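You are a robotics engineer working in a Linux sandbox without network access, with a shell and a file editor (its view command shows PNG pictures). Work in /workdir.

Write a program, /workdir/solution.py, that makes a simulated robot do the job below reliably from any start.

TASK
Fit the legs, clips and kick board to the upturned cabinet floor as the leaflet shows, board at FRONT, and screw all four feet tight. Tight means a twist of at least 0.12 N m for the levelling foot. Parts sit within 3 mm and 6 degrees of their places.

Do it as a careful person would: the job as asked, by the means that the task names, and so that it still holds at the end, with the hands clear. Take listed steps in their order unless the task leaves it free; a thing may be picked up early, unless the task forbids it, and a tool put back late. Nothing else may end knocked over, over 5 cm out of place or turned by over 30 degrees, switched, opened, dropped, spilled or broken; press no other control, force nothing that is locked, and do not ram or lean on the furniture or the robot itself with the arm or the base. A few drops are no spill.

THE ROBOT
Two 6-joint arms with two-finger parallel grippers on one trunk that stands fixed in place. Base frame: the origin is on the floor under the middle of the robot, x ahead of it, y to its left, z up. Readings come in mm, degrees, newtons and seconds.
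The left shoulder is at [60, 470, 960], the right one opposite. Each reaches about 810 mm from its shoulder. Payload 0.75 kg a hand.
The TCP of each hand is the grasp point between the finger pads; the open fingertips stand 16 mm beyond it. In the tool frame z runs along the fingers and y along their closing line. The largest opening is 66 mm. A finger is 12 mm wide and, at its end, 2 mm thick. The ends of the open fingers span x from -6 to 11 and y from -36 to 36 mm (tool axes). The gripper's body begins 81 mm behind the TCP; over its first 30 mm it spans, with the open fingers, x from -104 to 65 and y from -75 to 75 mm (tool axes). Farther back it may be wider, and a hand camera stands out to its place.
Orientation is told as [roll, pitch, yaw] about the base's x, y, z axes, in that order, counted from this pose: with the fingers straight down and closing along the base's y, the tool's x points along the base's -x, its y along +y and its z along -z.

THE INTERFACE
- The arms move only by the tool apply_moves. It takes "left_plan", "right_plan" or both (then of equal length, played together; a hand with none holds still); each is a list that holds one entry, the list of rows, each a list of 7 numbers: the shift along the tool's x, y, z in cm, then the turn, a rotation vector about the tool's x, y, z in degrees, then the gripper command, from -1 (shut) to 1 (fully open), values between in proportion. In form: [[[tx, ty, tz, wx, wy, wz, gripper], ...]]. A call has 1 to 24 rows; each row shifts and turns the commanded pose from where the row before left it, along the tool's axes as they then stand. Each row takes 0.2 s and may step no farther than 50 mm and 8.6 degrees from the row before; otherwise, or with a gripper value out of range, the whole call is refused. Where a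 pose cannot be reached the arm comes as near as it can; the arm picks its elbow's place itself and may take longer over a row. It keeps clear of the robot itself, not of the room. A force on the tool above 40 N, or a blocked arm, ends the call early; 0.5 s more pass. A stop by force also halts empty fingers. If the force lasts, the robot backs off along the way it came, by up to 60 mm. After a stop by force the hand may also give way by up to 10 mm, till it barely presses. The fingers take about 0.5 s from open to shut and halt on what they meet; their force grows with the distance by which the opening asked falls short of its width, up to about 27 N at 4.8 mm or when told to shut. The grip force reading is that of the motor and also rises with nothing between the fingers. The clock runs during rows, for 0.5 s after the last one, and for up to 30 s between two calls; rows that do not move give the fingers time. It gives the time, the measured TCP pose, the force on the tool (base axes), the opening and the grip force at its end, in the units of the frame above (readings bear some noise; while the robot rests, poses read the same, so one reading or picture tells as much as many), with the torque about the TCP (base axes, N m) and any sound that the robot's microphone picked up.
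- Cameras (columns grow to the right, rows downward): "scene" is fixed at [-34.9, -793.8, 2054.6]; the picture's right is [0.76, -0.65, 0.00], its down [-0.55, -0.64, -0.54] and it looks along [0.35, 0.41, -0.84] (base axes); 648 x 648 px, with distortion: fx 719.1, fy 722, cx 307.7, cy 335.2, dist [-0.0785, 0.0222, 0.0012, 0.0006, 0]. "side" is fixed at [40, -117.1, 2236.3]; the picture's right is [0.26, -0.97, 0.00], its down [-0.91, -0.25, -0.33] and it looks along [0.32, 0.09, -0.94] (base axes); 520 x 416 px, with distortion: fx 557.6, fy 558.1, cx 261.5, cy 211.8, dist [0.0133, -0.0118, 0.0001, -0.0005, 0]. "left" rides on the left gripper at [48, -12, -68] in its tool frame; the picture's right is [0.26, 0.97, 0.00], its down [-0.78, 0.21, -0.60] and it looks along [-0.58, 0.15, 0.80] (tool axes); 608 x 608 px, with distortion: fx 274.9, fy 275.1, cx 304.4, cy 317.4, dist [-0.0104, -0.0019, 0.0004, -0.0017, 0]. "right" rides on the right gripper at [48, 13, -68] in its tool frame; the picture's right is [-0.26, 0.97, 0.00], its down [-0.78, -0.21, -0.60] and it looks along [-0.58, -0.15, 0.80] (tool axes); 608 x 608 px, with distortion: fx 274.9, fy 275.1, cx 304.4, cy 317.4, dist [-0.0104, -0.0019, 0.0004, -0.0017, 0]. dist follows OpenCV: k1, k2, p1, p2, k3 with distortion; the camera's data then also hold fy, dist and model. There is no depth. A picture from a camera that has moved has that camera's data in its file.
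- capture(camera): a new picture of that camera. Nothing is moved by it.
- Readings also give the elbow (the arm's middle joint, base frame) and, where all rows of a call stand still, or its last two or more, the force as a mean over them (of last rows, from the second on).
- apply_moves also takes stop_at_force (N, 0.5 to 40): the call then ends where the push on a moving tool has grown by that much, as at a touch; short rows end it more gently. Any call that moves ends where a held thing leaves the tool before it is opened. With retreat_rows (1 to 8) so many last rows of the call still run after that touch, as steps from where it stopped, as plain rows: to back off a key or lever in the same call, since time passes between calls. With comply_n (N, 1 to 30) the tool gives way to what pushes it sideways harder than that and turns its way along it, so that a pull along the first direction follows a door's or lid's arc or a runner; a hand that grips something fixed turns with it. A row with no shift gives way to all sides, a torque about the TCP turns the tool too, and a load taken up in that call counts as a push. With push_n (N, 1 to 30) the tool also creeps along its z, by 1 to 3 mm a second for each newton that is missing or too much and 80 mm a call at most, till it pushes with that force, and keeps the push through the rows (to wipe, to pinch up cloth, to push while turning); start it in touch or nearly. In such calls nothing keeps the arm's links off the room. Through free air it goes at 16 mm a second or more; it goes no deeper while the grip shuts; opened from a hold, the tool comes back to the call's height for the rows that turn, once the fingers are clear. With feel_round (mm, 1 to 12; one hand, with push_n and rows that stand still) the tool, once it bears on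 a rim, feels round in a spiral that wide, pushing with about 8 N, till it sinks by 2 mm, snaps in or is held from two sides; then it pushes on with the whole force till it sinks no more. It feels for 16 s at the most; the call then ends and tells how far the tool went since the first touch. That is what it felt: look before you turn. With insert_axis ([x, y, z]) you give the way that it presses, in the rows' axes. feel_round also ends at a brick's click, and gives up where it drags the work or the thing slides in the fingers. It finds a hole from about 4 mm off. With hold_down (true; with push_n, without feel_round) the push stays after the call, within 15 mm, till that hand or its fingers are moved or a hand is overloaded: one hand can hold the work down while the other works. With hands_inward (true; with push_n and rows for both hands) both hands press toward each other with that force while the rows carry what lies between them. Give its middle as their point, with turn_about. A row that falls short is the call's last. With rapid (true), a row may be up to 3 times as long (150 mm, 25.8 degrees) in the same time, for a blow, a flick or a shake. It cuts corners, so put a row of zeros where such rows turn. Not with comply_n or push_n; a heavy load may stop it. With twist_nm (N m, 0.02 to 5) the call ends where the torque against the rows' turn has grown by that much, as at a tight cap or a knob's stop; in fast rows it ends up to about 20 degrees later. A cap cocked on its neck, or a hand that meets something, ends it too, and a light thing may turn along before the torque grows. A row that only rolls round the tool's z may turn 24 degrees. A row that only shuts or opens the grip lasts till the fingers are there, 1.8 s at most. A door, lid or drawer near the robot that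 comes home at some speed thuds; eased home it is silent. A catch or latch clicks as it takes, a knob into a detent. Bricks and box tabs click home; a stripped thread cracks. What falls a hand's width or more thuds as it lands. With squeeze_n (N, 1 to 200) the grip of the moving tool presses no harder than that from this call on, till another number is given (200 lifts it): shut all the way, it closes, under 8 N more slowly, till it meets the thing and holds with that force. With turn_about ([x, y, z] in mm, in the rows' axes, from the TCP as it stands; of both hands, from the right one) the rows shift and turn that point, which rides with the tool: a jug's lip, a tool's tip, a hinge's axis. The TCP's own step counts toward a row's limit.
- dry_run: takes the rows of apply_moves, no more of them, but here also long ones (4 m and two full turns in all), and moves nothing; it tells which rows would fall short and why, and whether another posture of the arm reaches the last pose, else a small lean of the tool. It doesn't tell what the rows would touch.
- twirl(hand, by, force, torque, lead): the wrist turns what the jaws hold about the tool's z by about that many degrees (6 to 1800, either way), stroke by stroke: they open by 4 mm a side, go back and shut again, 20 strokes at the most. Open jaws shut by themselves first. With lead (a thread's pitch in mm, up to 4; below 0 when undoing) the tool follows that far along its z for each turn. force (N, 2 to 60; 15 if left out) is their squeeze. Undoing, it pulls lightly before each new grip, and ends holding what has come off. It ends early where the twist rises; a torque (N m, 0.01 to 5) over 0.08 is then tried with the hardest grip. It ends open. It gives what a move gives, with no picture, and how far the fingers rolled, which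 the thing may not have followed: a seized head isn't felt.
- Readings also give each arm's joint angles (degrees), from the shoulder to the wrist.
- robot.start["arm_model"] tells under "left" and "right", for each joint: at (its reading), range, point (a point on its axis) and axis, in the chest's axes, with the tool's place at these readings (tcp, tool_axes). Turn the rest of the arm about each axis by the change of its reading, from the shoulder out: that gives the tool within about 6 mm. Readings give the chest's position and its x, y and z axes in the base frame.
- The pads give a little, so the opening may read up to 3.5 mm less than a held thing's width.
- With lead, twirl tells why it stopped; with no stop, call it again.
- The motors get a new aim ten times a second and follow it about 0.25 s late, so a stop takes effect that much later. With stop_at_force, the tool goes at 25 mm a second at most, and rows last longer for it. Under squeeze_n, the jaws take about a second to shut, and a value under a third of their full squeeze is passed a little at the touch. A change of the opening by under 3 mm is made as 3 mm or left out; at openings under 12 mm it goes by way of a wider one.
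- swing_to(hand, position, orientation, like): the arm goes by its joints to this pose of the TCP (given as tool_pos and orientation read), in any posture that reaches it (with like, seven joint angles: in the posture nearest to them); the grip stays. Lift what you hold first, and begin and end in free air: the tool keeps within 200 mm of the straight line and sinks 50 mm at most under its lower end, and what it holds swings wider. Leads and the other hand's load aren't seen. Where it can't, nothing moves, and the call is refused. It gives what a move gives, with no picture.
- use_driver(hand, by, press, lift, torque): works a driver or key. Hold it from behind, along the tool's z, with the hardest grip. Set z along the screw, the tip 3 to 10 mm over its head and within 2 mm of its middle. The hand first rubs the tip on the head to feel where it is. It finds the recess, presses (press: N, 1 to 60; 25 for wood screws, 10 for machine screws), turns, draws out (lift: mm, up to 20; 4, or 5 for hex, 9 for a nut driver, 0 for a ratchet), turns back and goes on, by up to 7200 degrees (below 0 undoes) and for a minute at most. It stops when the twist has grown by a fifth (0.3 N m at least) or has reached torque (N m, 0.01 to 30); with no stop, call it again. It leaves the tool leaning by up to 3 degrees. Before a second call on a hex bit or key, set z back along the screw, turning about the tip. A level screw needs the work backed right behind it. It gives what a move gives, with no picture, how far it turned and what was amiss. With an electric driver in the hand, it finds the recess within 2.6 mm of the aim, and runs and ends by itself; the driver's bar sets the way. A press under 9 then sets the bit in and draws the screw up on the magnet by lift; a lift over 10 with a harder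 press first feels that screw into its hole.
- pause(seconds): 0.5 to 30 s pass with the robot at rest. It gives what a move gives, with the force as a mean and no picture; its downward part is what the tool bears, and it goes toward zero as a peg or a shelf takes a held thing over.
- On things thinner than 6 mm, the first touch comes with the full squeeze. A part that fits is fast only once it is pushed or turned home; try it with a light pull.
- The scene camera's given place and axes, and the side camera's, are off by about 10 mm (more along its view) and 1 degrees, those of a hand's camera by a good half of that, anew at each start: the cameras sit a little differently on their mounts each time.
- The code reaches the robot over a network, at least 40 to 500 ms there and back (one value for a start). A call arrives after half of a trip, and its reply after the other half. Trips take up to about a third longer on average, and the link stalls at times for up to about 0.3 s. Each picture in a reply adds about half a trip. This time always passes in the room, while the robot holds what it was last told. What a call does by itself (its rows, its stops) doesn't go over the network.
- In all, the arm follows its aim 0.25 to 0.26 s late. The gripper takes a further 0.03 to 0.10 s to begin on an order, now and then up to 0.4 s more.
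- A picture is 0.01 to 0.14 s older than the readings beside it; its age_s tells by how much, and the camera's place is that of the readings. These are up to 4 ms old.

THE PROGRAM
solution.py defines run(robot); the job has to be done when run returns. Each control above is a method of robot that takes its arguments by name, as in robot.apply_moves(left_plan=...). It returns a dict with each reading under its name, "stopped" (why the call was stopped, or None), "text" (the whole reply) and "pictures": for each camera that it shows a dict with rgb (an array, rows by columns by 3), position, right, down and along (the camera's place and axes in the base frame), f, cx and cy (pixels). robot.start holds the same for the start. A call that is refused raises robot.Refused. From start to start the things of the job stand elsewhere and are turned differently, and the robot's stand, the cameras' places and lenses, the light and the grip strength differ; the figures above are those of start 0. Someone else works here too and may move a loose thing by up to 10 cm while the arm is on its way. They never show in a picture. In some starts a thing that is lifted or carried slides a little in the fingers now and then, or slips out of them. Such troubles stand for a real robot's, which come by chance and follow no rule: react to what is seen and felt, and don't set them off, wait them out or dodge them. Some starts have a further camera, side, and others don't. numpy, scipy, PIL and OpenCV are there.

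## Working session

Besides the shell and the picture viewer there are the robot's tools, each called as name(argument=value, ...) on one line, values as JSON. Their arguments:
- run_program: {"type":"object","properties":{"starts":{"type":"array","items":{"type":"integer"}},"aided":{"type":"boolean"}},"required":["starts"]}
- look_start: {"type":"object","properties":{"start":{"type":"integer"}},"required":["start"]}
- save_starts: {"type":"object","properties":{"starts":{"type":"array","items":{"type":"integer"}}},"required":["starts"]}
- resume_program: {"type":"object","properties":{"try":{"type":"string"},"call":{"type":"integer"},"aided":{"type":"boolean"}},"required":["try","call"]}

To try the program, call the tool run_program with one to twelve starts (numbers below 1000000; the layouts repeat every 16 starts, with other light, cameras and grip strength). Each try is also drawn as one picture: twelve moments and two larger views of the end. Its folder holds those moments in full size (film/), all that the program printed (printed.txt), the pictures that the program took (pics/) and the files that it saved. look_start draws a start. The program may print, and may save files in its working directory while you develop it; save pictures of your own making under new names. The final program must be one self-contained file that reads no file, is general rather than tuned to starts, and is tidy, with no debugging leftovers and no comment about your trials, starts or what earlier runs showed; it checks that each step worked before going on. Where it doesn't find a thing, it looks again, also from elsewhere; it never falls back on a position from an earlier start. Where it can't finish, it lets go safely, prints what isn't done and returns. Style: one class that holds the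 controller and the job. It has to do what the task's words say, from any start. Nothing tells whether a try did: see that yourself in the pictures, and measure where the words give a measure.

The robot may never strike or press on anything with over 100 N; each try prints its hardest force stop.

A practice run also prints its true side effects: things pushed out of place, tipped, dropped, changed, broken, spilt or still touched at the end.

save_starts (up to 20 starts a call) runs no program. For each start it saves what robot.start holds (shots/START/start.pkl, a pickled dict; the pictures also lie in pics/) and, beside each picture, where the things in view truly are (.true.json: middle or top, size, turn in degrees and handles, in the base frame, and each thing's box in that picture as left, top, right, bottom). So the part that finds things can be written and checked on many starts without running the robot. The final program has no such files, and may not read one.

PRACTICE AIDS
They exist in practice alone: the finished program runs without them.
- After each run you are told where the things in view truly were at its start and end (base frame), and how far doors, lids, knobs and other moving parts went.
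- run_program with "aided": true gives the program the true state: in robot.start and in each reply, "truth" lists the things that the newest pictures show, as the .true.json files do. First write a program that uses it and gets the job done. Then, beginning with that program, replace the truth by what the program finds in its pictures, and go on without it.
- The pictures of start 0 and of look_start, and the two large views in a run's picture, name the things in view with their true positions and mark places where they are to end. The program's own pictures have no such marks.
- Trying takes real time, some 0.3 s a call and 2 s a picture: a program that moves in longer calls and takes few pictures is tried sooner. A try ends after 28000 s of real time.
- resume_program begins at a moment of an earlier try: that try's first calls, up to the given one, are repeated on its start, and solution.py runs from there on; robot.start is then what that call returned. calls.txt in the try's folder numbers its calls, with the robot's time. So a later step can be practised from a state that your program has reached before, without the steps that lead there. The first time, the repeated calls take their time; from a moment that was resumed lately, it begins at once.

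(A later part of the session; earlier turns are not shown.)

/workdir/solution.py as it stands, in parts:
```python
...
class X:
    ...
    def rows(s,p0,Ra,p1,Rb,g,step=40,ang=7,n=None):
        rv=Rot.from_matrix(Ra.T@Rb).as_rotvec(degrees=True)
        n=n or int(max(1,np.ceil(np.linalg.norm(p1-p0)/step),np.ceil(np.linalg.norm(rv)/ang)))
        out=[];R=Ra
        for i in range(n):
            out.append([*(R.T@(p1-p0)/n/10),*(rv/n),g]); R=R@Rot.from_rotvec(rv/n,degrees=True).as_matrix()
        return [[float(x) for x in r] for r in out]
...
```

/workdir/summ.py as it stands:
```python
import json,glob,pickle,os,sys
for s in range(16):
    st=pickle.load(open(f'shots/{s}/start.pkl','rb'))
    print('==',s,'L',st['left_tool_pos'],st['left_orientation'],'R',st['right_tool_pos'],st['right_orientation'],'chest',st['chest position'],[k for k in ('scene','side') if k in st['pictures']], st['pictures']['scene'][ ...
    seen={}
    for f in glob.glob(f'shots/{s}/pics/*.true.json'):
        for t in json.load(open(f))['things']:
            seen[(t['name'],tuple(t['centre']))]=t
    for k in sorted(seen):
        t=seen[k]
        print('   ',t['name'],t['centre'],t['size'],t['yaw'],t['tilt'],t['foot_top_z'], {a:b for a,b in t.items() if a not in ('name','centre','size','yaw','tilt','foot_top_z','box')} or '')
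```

View /workdir/runs/003_start0/film.png

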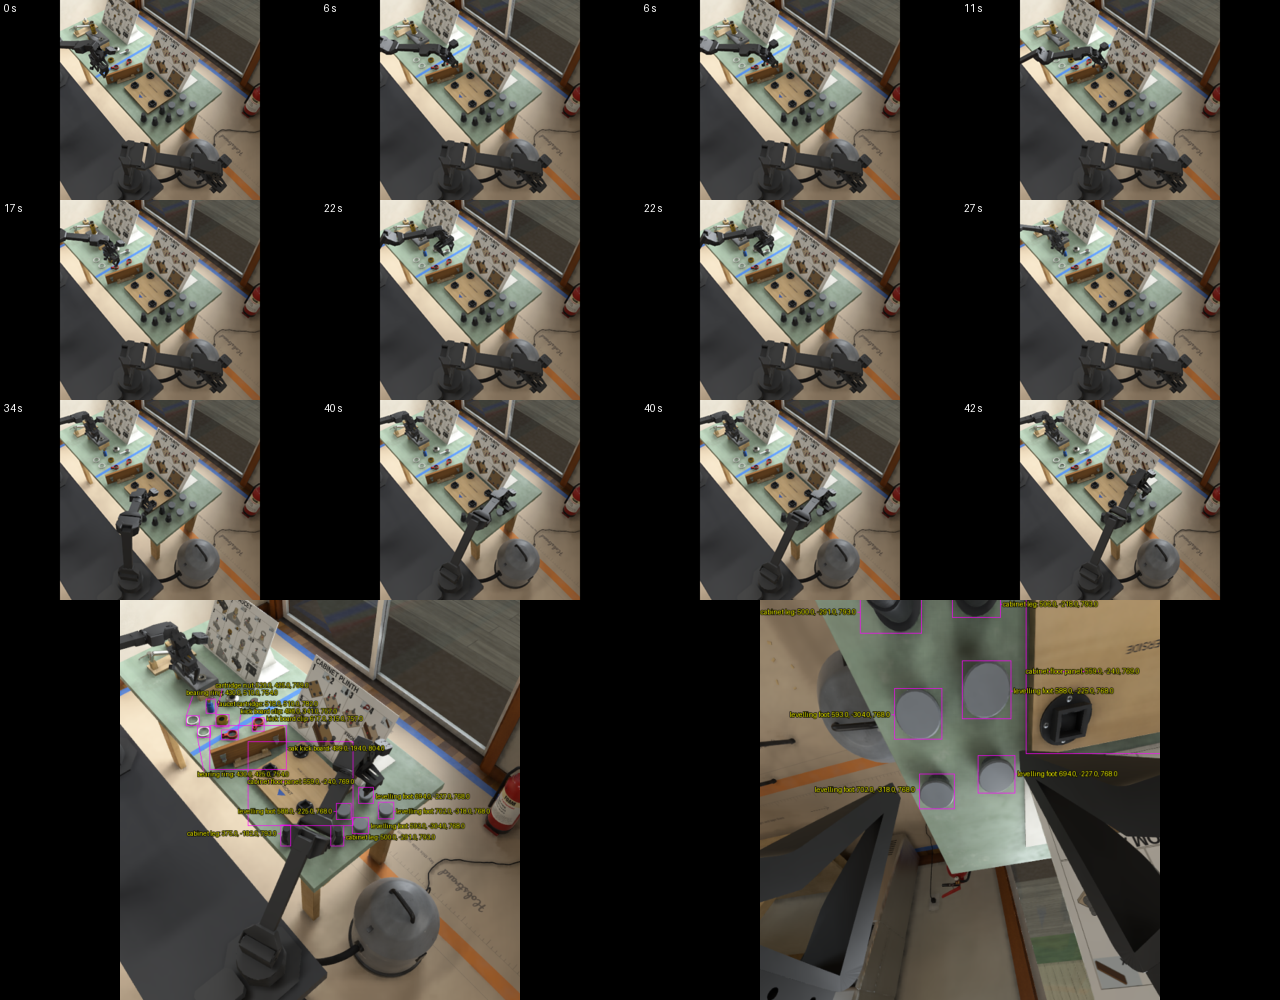

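```bash
cd /workdir; python3 -c "
import cv2,numpy as np
a=cv2.imread('runs/003_start0/pics/015_left.png')[::-1,::-1]
b=cv2.imread('runs/003_start0/pics/010_left.png')[::-1,::-1]
cv2.imwrite('v/a.png',cv2.resize(np.hstack([a,b]),None,fx=1.4,fy=1.4,interpolation=cv2.INTER_CUBIC))
"
```

```text
(no output)
```

View /workdir/v/a.png

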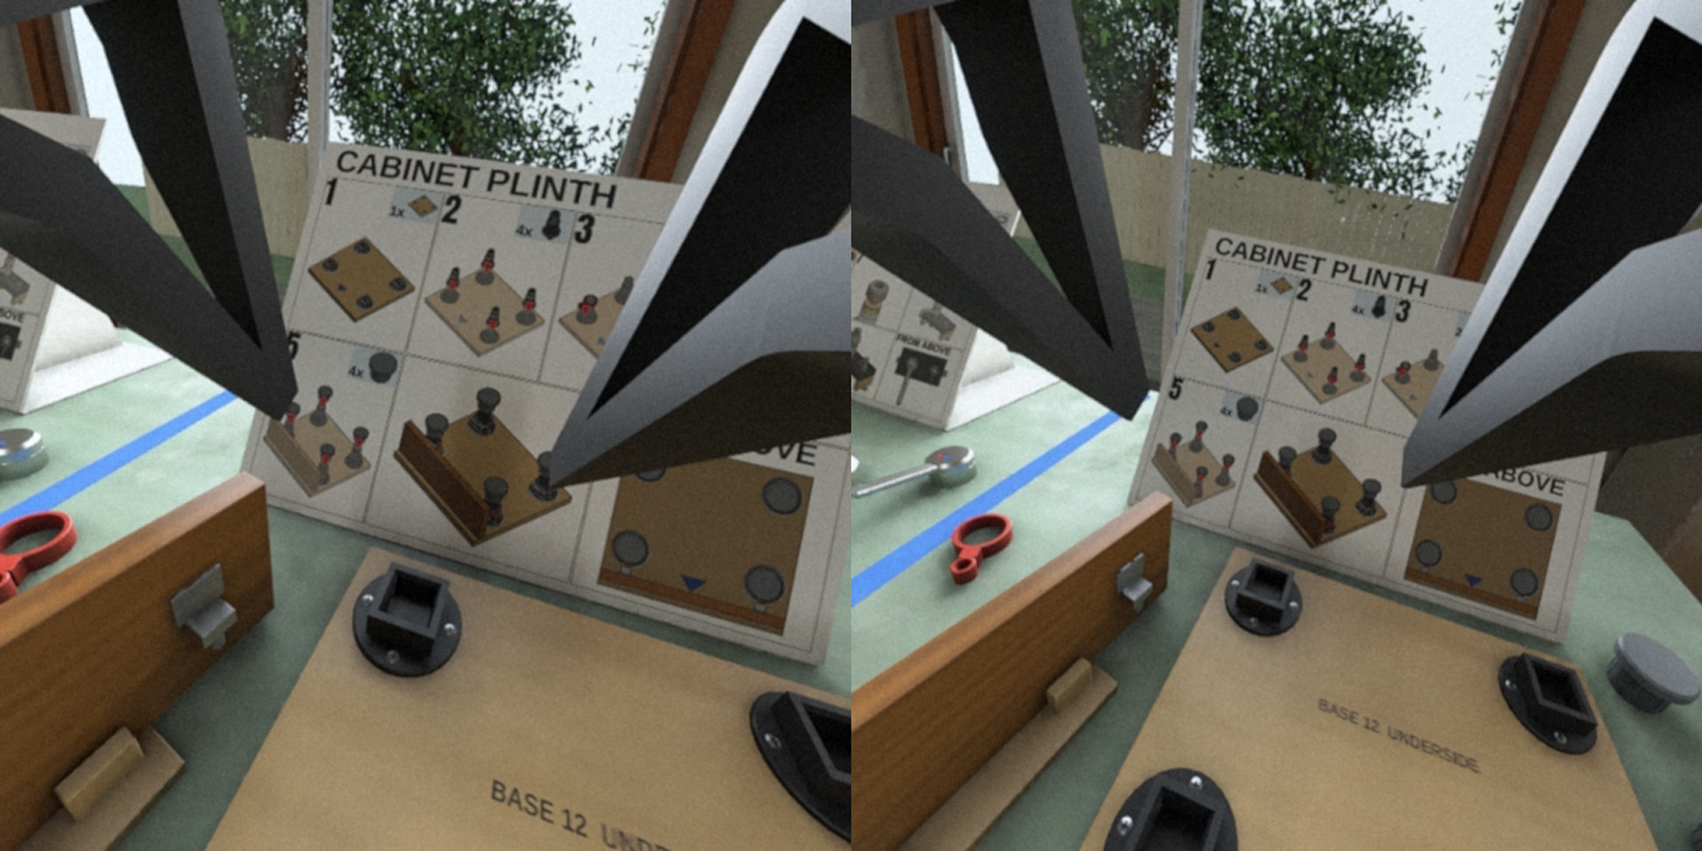

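```bash
cd /workdir; cat > mont.py <<'E'
import cv2,numpy as np,sys
def gam(im,g=0.6): return (255*(im/255.)**g).astype(np.uint8)
def mont(ims,cols,path,scale=1):
    h=max(i.shape[0] for i in ims); w=max(i.shape[1] for i in ims)
    ims=[cv2.copyMakeBorder(i,0,h-i.shape[0],0,w-i.shape[1],0) for i in ims]
    while len(ims)%cols: ims.append(np.zeros_like(ims[0]))
    m=np.vstack([np.hstack(ims[i:i+cols]) for i in range(0,len(ims),cols)])
    if scale!=1: m=cv2.resize(m,None,fx=scale,fy=scale,interpolation=cv2.INTER_CUBIC if scale>1 else cv2.INTER_AREA)
    cv2.imwrite(path,m)
if __name__=='__main__':
    d=sys.argv[1]; cols=int(sys.argv[2]); sc=float(sys.argv[3])
    import glob
    ims=[]
    for n in sys.argv[4:]:
        f=glob.glob(f'{d}/pics/{n}*.png')[0]
        im=gam(cv2.imread(f)); cv2.putText(im,n,(5,20),0,0.6,(0,255,255),2); ims.append(im)
    mont(ims,cols,'v/a.png',sc)
E
python3 mont.py runs/003_start0 2 1.2 039 041 046 028
```

```text
(no output)
```

View /workdir/v/a.png

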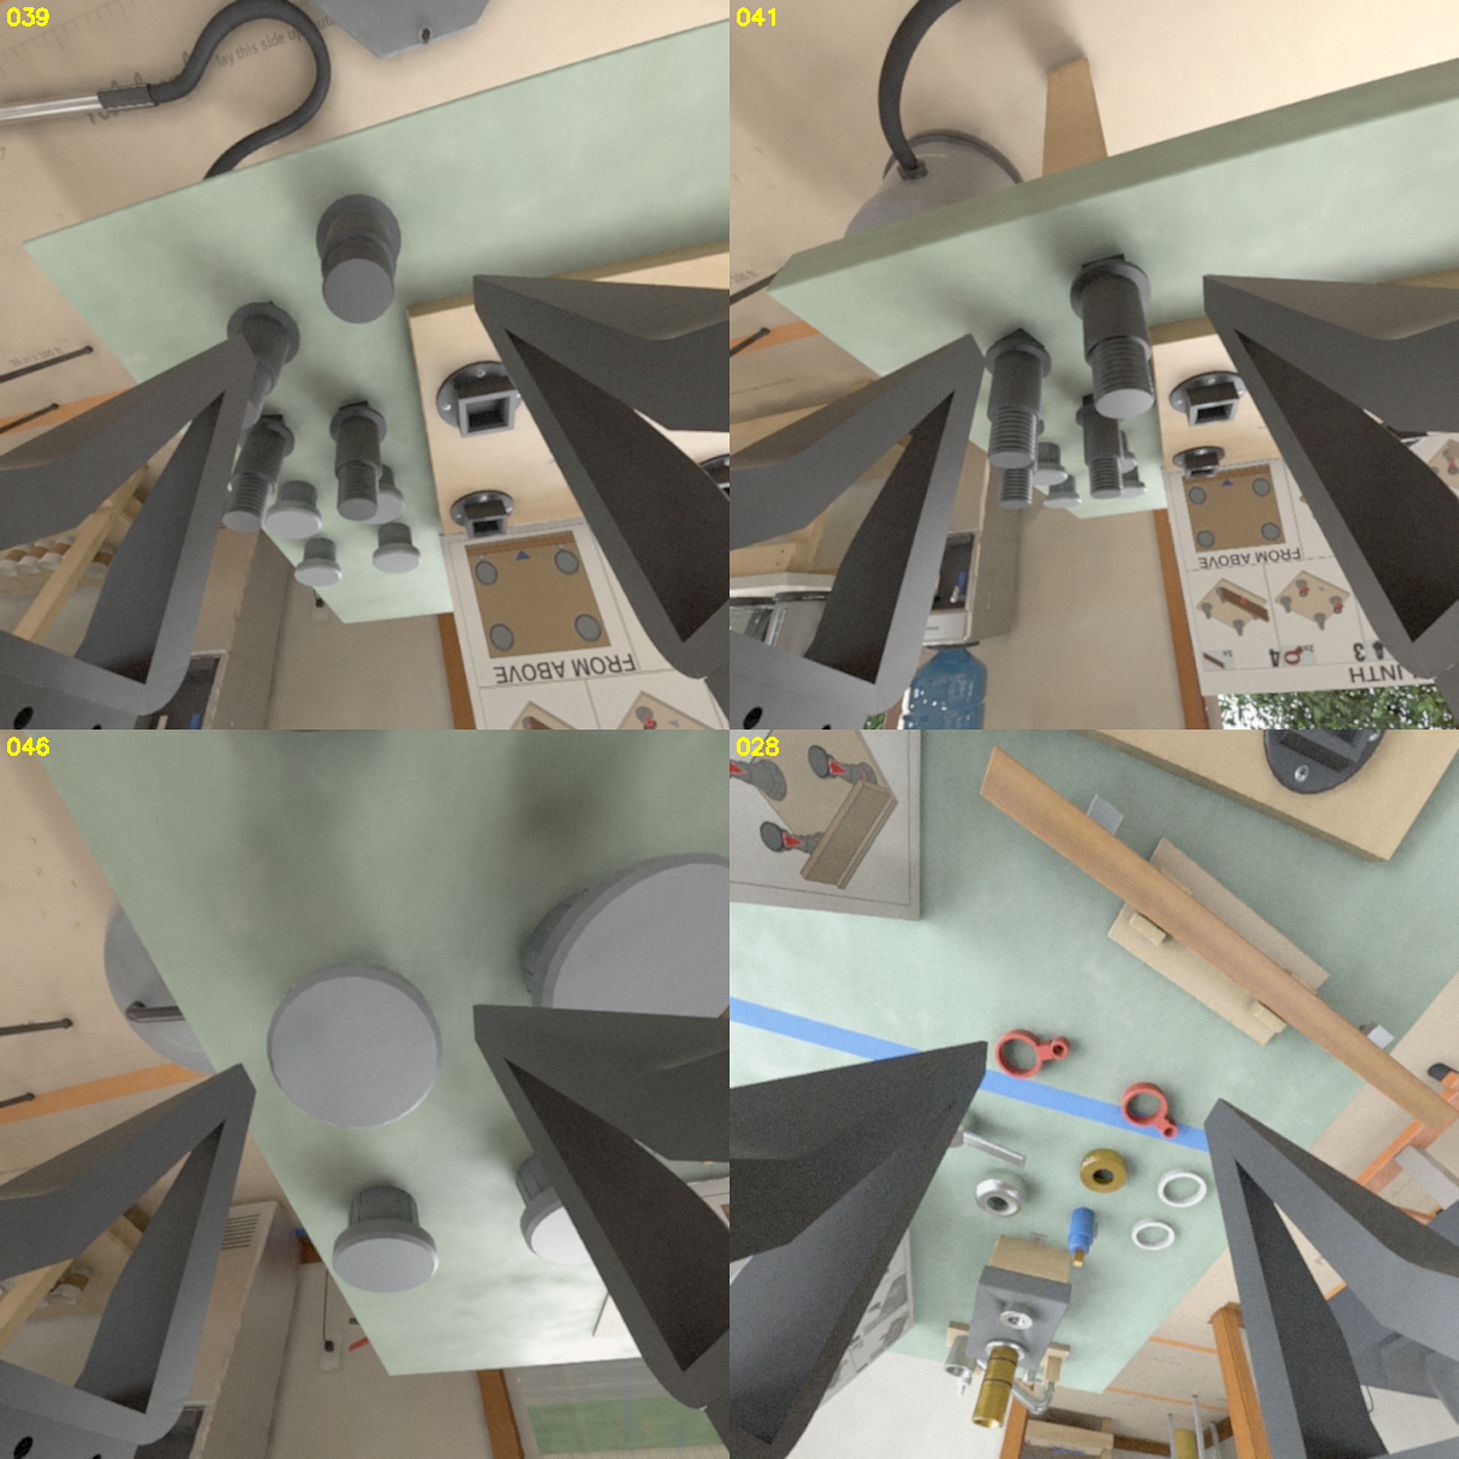

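```bash
cd /workdir
cat > dev/kin.py <<'E'
import numpy as np, cv2, pickle, time
from scipy.spatial.transform import Rotation as Rot
R0=np.diag([-1.,1,-1])
def Rof(o): return Rot.from_euler('xyz',o,degrees=True).as_matrix()@R0
def Oof(R): return Rot.from_matrix(R@R0).as_euler('xyz',degrees=True)
def rx(a): a=np.radians(a);c,s=np.cos(a),np.sin(a); return np.array([[1,0,0],[0,c,-s],[0,s,c]])
def ry(a): a=np.radians(a);c,s=np.cos(a),np.sin(a); return np.array([[c,0,s],[0,1,0],[-s,0,c]])
def rz(a): a=np.radians(a);c,s=np.cos(a),np.sin(a); return np.array([[c,-s,0],[s,c,0],[0,0,1]])
def tool(az,tilt): return rz(az)@ry(-tilt)@R0
UP,OFF,FORE,HAND=305.85,11.227,300.,199.7
SH={'left':np.array([60.,470,960]),'right':np.array([60.,-470,960])}
# q = azimuth, shoulder, elbow, forearm roll, wrist pitch, wrist roll (right handed about own z / y)
def fk(h,q):
    A=rz(q[0])@ry(q[1]); e=SH[h]+A@ry(OFF)@[0,0,UP]; B=A@ry(q[2]); w=e+B@[0,0,FORE]
    R=B@rz(q[3])@ry(q[4])@rz(q[5])
    return w+HAND*R[:,2],R
def jac(h,q):
    A=rz(q[0])@ry(q[1]); e=SH[h]+A@ry(OFF)@[0,0,UP]; B=A@ry(q[2]); w=e+B@[0,0,FORE]
    C=B@rz(q[3]); R=C@ry(q[4])@rz(q[5]); p=w+HAND*R[:,2]
    ax=[np.array([0,0,1.]),A[:,1],A[:,1],B[:,2],C[:,1],R[:,2]]; pt=[SH[h],SH[h],e,w,w,w]
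    return np.array([np.r_[np.cross(a,p-o),a] for a,o in zip(ax,pt)]).T
def ik(h,p,R):
    w=p-HAND*R[:,2]-SH[h]; d=np.linalg.norm(w)
    c=(d*d-UP*UP-FORE*FORE)/(2*UP*FORE)
    if c>0.9985: return None
    b=np.arccos(c); a=np.degrees(np.arctan2(np.hypot(w[0],w[1]),w[2])-np.arctan2(FORE*np.sin(b),UP+FORE*np.cos(b)))
    q=[np.degrees(np.arctan2(w[1],w[0])),a-OFF,np.degrees(b)+OFF]
    M=(rz(q[0])@ry(q[1]+q[2])).T@R
    return np.r_[q,np.degrees([np.arctan2(M[1,2],M[0,2]),np.arccos(np.clip(M[2,2],-1,1)),np.arctan2(M[2,1],-M[2,0])])]
E
python3 - <<'E'
import sys; sys.path.insert(0,'dev')
from kin import *
L=pickle.load(open('runs/003_start0/log.pkl','rb'))
for t,r,l in L[::3]:
  for h in ('left','right'):
    q=ik(h,np.array(l[h+'_tool_pos']),Rof(l[h+'_orientation']))
    print(h,None if q is None else q.round(1),l[h+'_joint angles'])
E
```

```text
left [-61.   22.2  53.6  -0.  105.  -61. ] [61.0, 22.3, 0.0, 53.6, 0.0, 104.9, 60.9]
right [-47.9   2.6  94.   -0.   85.6 -47.9] [-47.9, 2.6, 0.0, 94.0, 0.0, 85.6, -48.0]
left [-61.   22.3  53.5  -0.  105.1 -61. ] [61.0, 22.3, 0.0, 53.5, 0.1, 105.0, 60.9]
right [-47.9   2.6  94.   -0.   85.6 -47.9] [-48.0, 2.6, 0.0, 94.0, 0.0, 85.6, -48.0]
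left [-47.2  37.5  49.5  22.   72.9 -50.2] [47.2, 37.5, 0.0, 49.5, -22.0, 72.9, 50.1]
right [-48.    2.5  94.1   0.   85.5 -48. ] [-48.0, 2.6, 0.0, 94.0, 0.0, 85.6, -48.0]
left None [42.2, 60.6, 0.0, 14.0, -19.4, 82.0, 41.2]
right [-48.    2.5  94.1   0.   85.5 -47.9] [-48.0, 2.6, 0.0, 94.0, 0.0, 85.6, -48.0]
left None [42.3, 61.3, 0.0, 13.1, -19.4, 82.4, 41.1]
right [-48.    2.5  94.1   0.   85.5 -47.9] [-48.0, 2.6, 0.0, 94.0, 0.0, 85.6, -48.0]
left [-32.   34.6  65.8  17.1  57.4 -38.4] [32.0, 34.6, 0.0, 65.8, -17.1, 57.4, 38.4]
right [-48.    2.5  94.    0.   85.5 -48. ] [-48.0, 2.6, 0.0, 94.0, 0.0, 85.6, -48.0]
left [-34.4  24.7  88.9   2.1  63.5 -35.4] [34.4, 24.7, 0.0, 88.9, -2.0, 63.5, 35.3]
right [-48.    2.5  94.    0.   85.5 -48. ] [-48.0, 2.6, 0.0, 94.0, 0.0, 85.6, -48.0]
left [ -33.6    8.3  102.8    1.8   66.  -123.8] [33.6, 8.3, 0.0, 102.7, -1.7, 66.0, 123.7]
right [-48.    2.5  94.    0.   85.5 -48. ] [-48.0, 2.6, 0.0, 94.0, 0.0, 85.6, -48.0]
left [ -24.9   43.3   32.8    1.    99.6 -114.5] [24.9, 43.3, 0.0, 32.8, -0.9, 99.5, 114.5]
right [-48.    2.5  94.    0.   85.5 -48. ] [-48.0, 2.6, 0.0, 94.0, 0.0, 85.6, -48.0]
left [  1.4  17.7 107.7  -2.1  50.    2.4] [-1.4, 17.7, 0.0, 107.7, 2.1, 50.1, -2.5]
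right [-48.    2.5  94.    0.   85.5 -48. ] [-48.0, 2.6, 0.0, 94.0, 0.0, 85.6, -48.0]
left [ 1.8  6.3 96.2 -1.9 74.8  2.4] [-1.8, 6.3, 0.0, 96.2, 1.8, 74.9, -2.5]
right [34.7  6.4 94.8 -0.8 79.1 35.2] [34.7, 6.4, 0.0, 94.8, -0.7, 79.2, 35.0]
left [ 1.8  6.3 96.1 -1.9 74.9  2.4] [-1.8, 6.3, 0.0, 96.1, 1.8, 74.9, -2.4]
right [ 56.2  12.7 118.4 -25.9  43.1  74.6] [56.2, 12.6, 0.0, 118.4, -25.9, 43.1, 74.5]
left [ 1.9  6.2 96.1 -1.9 74.8  2.5] [-1.8, 6.2, 0.0, 96.0, 1.8, 74.9, -2.4]
right [ 21.6  59.5  20.7  -1.  100.9  21.4] [21.6, 59.9, 0.0, 20.0, -0.9, 101.3, 21.3]
left [ 1.9  6.1 96.  -1.9 74.9  2.5] [-1.9, 6.1, 0.0, 96.0, 1.8, 74.9, -2.4]
right [ 20.9  59.5  16.8  -0.9 104.5  20.6] [20.9, 59.8, 0.0, 16.3, -0.9, 104.8, 20.5]
```

```bash
cd /workdir; cat > dev/base.py <<'E'
class X:
    def __init__(s,robot):
        s.r=robot; s.last=robot.start; s.g={'left':1.,'right':1.}; s.log=[]; s.cmd={h:s.pose(h) for h in ('left','right')}
    def pose(s,h): return np.array(s.last[h+'_tool_pos']),Rof(s.last[h+'_orientation'])
    def note(s,r,tag=''):
        if 'left_tool_pos' in r: s.last=r
        s.log.append(dict(tag=tag,pics=r['pictures'],truth=r.get('truth'),read={k:v for k,v in s.last.items() if k not in('pictures','truth')},cmd=dict(s.cmd)))
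        for k in r:
            if 'reach' in k: print('!!',k,r[k])
        if r['stopped']: print('!! stopped',r['stopped'])
        return r
    def show(s,h,tag=''):
        r=s.last
        print(tag,'t',r['time'],r[h+'_tool_pos'],r[h+'_orientation'],'F',r[h+'_force'],'T',r[h+'_ft_torque'],'w',r[h+'_width'],r[h+'_grasp_force'])
    def path(s,h,poses,tag='',hold=0,**k):
        p0,Ra=s.cmd[h]; rows=[]; cs=[]
        for p,R in poses:
            rows.append([float(x) for x in [*(Ra.T@(p-p0)/10),*Rot.from_matrix(Ra.T@R).as_rotvec(degrees=True),s.g[h]]]); p0,Ra=p,R; cs.append((p,R))
        rows+=[[0,0,0,0,0,0,s.g[h]]]*hold; cs+=[(p0,Ra)]*hold
        for i in range(0,len(rows),24):
            s.cmd[h]=cs[min(i+23,len(rows)-1)]
            r=s.note(s.r.apply_moves(**{h+'_plan':[rows[i:i+24]]},**k),tag)
        return r
    def goq(s,h,q1,tag='',hold=1,step=35):
        q0=ik(h,*s.cmd[h])
        for n in range(1,200):
            P=[fk(h,q0+(q1-q0)*i/n) for i in range(n+1)]
            if all(np.linalg.norm(a[0]-b[0])<step and Rot.from_matrix(a[1].T@b[1]).magnitude()<np.radians(8) for a,b in zip(P,P[1:])): break
        return s.path(h,P[1:],tag,hold)
    def go(s,h,p,az,tilt,tag=''):
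        q=ik(h,np.array(p,float),tool(az,tilt))
        if q is None: print('no reach',p,az,tilt); return
        s.goq(h,q,tag)
    def cap(s,c,tag=''): return s.note(s.r.capture(camera=c),tag)
    def grip(s,h,g,**k):
        s.g[h]=g; return s.path(h,[],hold=4,**k)
    def save(s): pickle.dump(s.log,open('log.pkl','wb'))
E
cat > dev/e2.py <<'E'
def run(robot):
    x=X(robot)
    h='left'
    def look(h,p,az,tilt): x.go(h,p,az,tilt); x.cap(h,f'{p} {az} {tilt}')
    look(h,[400,100,1000],-30,0)
    x.grip(h,-1); x.cap(h,'closed'); x.grip(h,0); x.cap(h,'half'); x.grip(h,1)
    look(h,[440,60,930],-10,0)
    look(h,[470,80,860],-10,0)
    look(h,[490,70,830],-10,0)
    look(h,[480,60,830],-10,25)
    look(h,[590,70,830],-10,45)
    look(h,[480,60,920],-20,10)
    look(h,[430,130,900],60,-5)
    look(h,[390,150,880],60,0)
    look(h,[470,120,900],40,0)
    look(h,[560,110,890],10,30)
    look(h,[480,250,960],-30,0)
    look(h,[480,260,900],-60,0)
    look(h,[480,340,900],0,0)
    look(h,[495,340,800],0,0)
    look(h,[580,315,790],0,10)
    look(h,[450,340,790],0,20)
    look(h,[450,340,950],0,0)
    look(h,[330,330,900],-30,20)
    look(h,[330,220,880],-10,20)
    look(h,[350,300,1000],-10,0)
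    h='right'
    look(h,[380,-250,1020],30,0)
    x.grip(h,-1); x.cap(h,'closed'); x.grip(h,0); x.cap(h,'half'); x.grip(h,1)
    look(h,[380,-200,930],20,0)
    look(h,[440,-130,900],10,0)
    look(h,[330,-190,900],10,10)
    look(h,[325,-185,830],10,25)
    look(h,[360,-180,830],0,35)
    look(h,[360,-230,920],20,10)
    look(h,[540,-280,900],10,0)
    look(h,[590,-300,830],10,0)
    look(h,[650,-315,820],10,35)
    look(h,[560,-220,930],10,10)
    look(h,[620,-130,850],20,40)
    look(h,[480,-130,950],20,0)
    rng=np.random.default_rng(0)
    for h,p,az,t in (('right',[480,-130,950],20,0),('right',[640,-130,900],25,50),('left',[480,100,950],-20,0),('left',[640,100,920],-25,50)):
        x.go(h,p,az,t); q=ik(h,*x.cmd[h])
        for i in range(40):
            sc=[1.5,0.5,0.2,0.8][i//10]
            q1=ik(h,*x.cmd[h]); d=rng.normal(size=6)*sc*[1,1,1,2,2,2]
            x.goq(h,q1+d-0.3*(q1-q),'step',hold=2)
        x.go(h,[400,300 if h=='left' else -300,1000],0,0)
    x.save()
E
cat dev/kin.py dev/base.py dev/e2.py > solution.py
```

```text
(no output)
```

run_program(starts=[0], aided=true)

```text
start 0: the program ran to its end; ended at 304 s after 246 calls; force stops 0; side effects: none; picture: runs/004_start0/film.png
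truly, at the start (base frame, mm): cabinet floor panel middle [559.0, -24.0, 769.0], turned -92.0 degrees; cabinet leg middle [375.0, -182.0, 793.0], turned -89.0 degrees; cabinet leg middle [414.0, -253.0, 793.0], turned -71.0 degrees; cabinet leg middle [506.0, -218.0, 793.0], turned -86.0 degrees; cabinet leg middle [500.0, -291.0, 793.0], turned -103.0 degrees; kick board clip middle [498.0, 341.0, 757.0], turned -118.0 degrees; kick board clip middle [617.0, 315.0, 757.0], turned -62.0 degrees; oak kick board middle [499.0, 194.0, 804.0], turned 165.0 degrees; levelling foot middle [588.0, -225.0, 768.0], turned -110.0 degrees; levelling foot middle [593.0, -304.0, 768.0], turned -95.0 degrees; levelling foot middle [694.0, -227.0, 768.0], turned -84.0 degrees; levelling foot middle [702.0, -318.0, 768.0], turned -82.0 degrees; board rest middle [501.0, 201.0, 763.0], turned 165.0 degrees
truly, at the end (base frame, mm): cabinet floor panel middle [559.0, -24.0, 769.0], turned -92.0 degrees; cabinet leg middle [376.0, -247.0, 769.0], turned 85.0 degrees; cabinet leg middle [414.0, -253.0, 793.0], turned -71.0 degrees; cabinet leg middle [506.0, -218.0, 793.0], turned -86.0 degrees; cabinet leg middle [500.0, -291.0, 793.0], turned -103.0 degrees; kick board clip middle [498.0, 341.0, 757.0], turned -118.0 degrees; kick board clip middle [617.0, 315.0, 757.0], turned -62.0 degrees; oak kick board middle [499.0, 194.0, 804.0], turned 165.0 degrees; levelling foot middle [588.0, -225.0, 768.0], turned -110.0 degrees; levelling foot middle [593.0, -306.0, 768.0], turned -96.0 degrees; levelling foot middle [694.0, -227.0, 768.0], turned -84.0 degrees; levelling foot middle [702.0, -318.0, 768.0], turned -82.0 degrees; bearing ring middle [430.0, 425.0, 754.0], turned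 -90.0 degrees; board rest middle [501.0, 201.0, 763.0], turned 165.0 degrees; cartridge nut middle [520.0, 425.0, 759.0], turned -90.0 degrees; bearing ring middle [430.0, 510.0, 754.0], turned -90.0 degrees
```

```bash
cd /workdir; cat runs/004_start0/printed.txt | head; python3 - <<'E'
import pickle,cv2,numpy as np
from mont import *
L=pickle.load(open('runs/004_start0/log.pkl','rb'))
P=[e for e in L if e['pics']]
pickle.dump(P,open('geo.pkl','wb'))
ims=[]
for i,e in enumerate(P):
    (c,p),=e['pics'].items()
    im=gam(p['rgb'][::-1,::-1,::-1].copy()); cv2.putText(im,f"{i} {e['tag']}",(5,30),0,1,(0,255,255),2); ims.append(im)
mont(ims[:20],5,'v/a.png',0.55); mont(ims[20:],5,'v/b.png',0.55)
E
```

```text
(no output)
```

View /workdir/v/a.png

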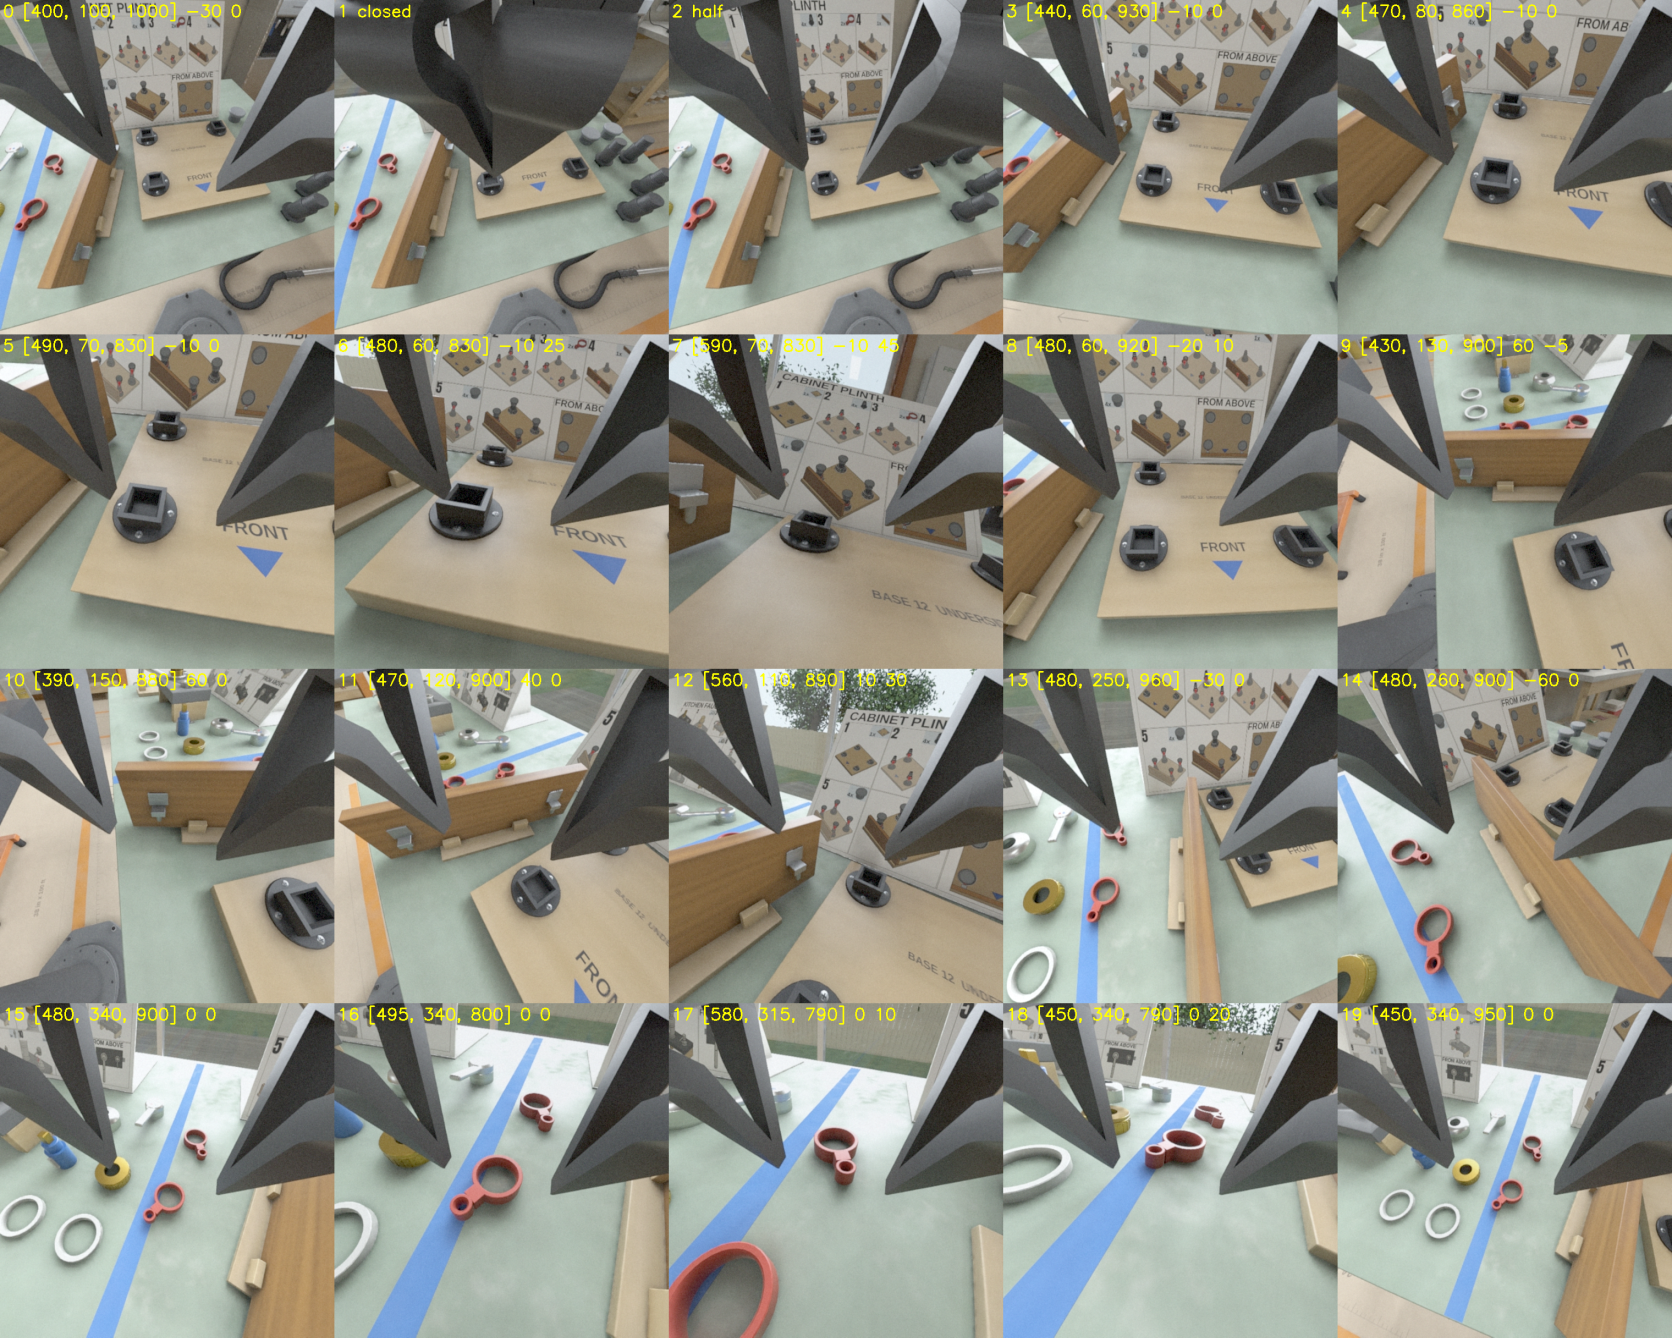

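View /workdir/v/b.png

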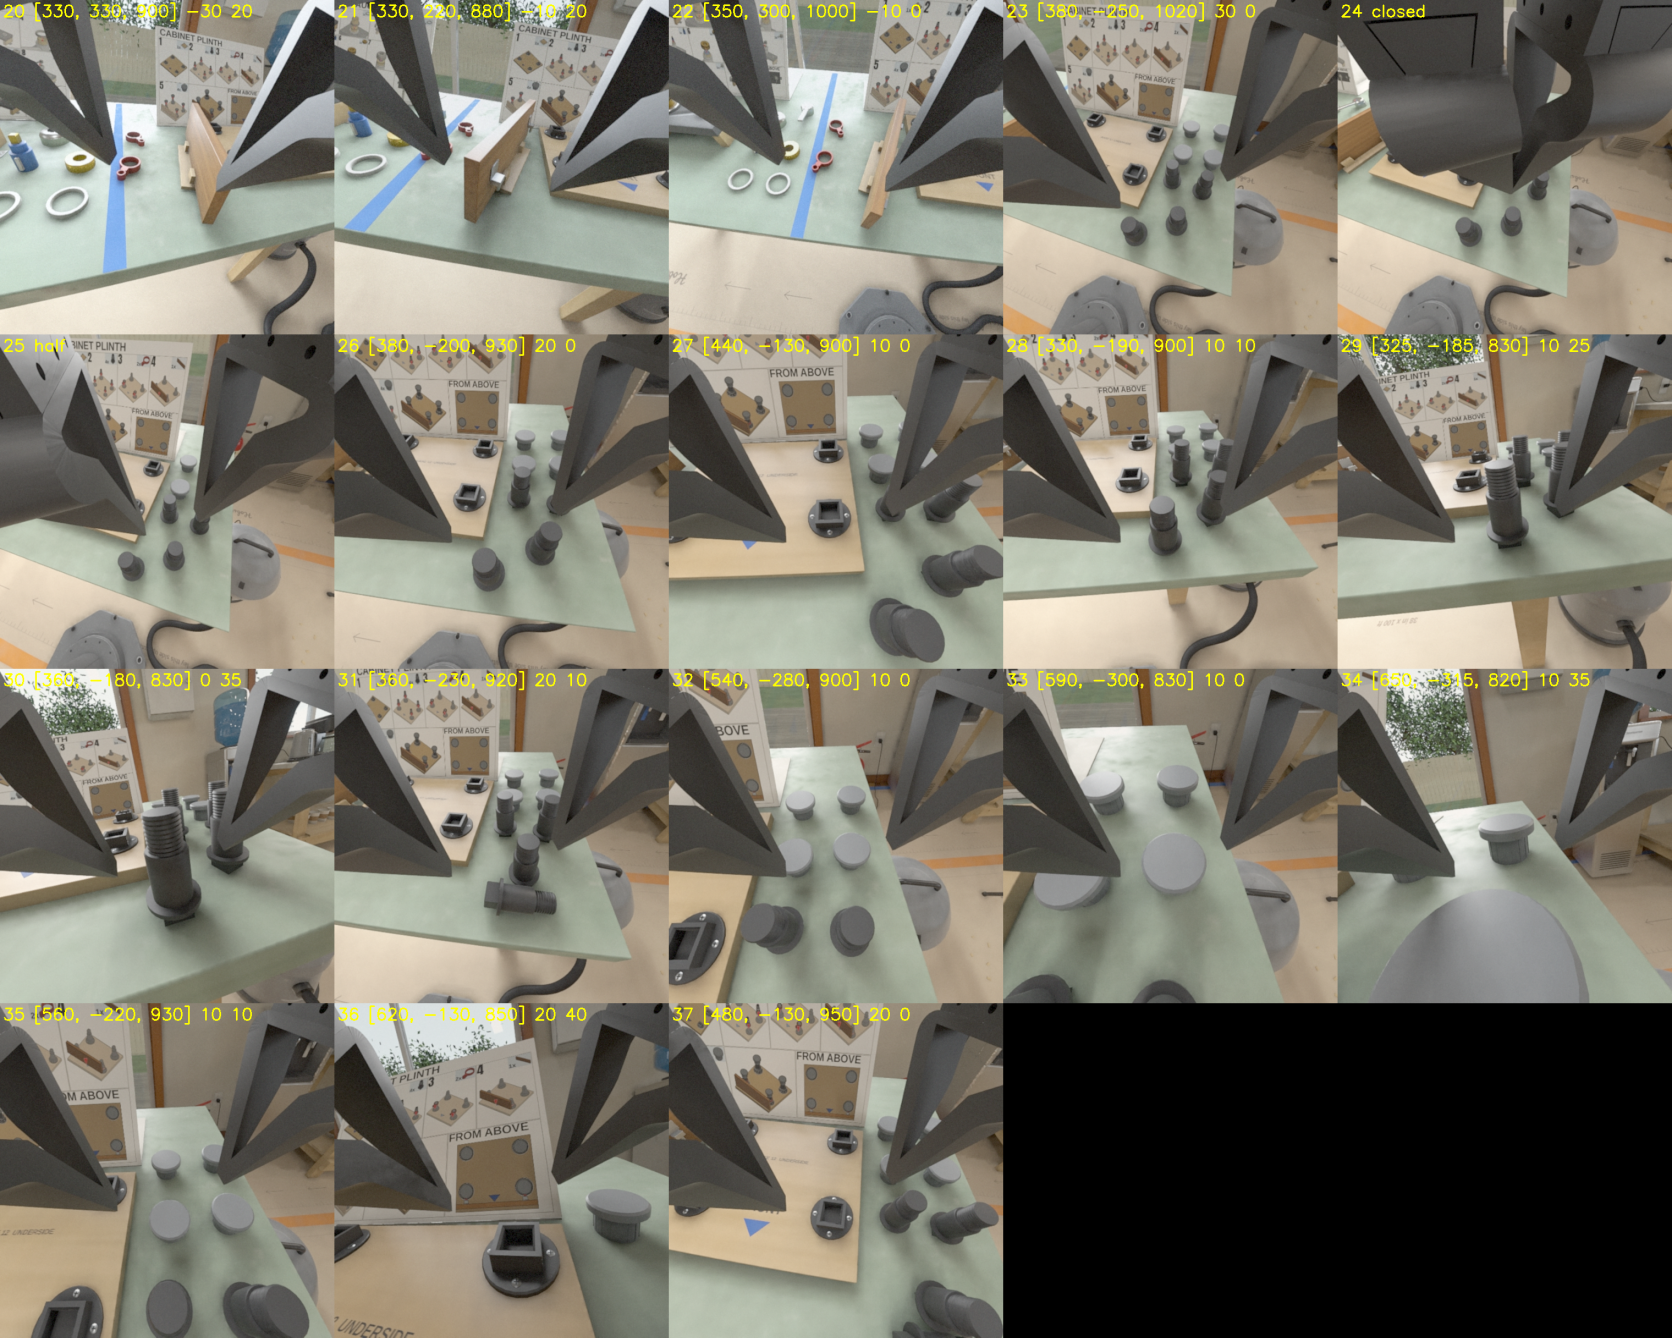

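```bash
cd /workdir; cat > an1.py <<'E'
import sys; sys.path.insert(0,'dev')
from kin import *
import matplotlib; matplotlib.use('Agg'); import matplotlib.pyplot as plt
L=pickle.load(open(sys.argv[1]+'/log.pkl','rb'))
fig,ax=plt.subplots(4,6,figsize=(18,11))
for hi,h in enumerate(('left','right')):
    D=[];prev=None
    for e in L:
        if e['pics']: continue
        r=e['read']; qc=ik(h,*e['cmd'][h]); qm=ik(h,np.array(r[h+'_tool_pos']),Rof(r[h+'_orientation']))
        if qm is None or qc is None: continue
        J=jac(h,qm); tau=J.T@np.r_[np.array(r[h+'_force'])/1000,r[h+'_ft_torque']]
        if prev is not None and np.abs(qc-prev[0]).max()>1e-6: D.append((qc-qm,tau,qm-prev[1],e['tag']=='step',qm))
        prev=(qc,qm)
    E,T,M,S,Q=[np.array(a) for a in zip(*D)]
    for j in range(6):
        ax[2*hi,j].scatter(E[:,j],T[:,j],c=S,s=10,cmap='bwr'); ax[2*hi,j].grid(); ax[2*hi,j].set_title(f'{h} {j} tau vs err')
        ax[2*hi+1,j].scatter(np.clip(M[:,j],-3,3),E[:,j],c=S,s=10,cmap='bwr'); ax[2*hi+1,j].grid(); ax[2*hi+1,j].set_title('err vs move')
plt.tight_layout(); plt.savefig('v/a.png',dpi=85)
E
python3 an1.py runs/004_start0
```

```text
Traceback (most recent call last):
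  File "/workdir/an1.py", line 3, in <module>
    import matplotlib; matplotlib.use('Agg'); import matplotlib.pyplot as plt
    ^^^^^^^^^^^^^^^^^
ModuleNotFoundError: No module named 'matplotlib'
```

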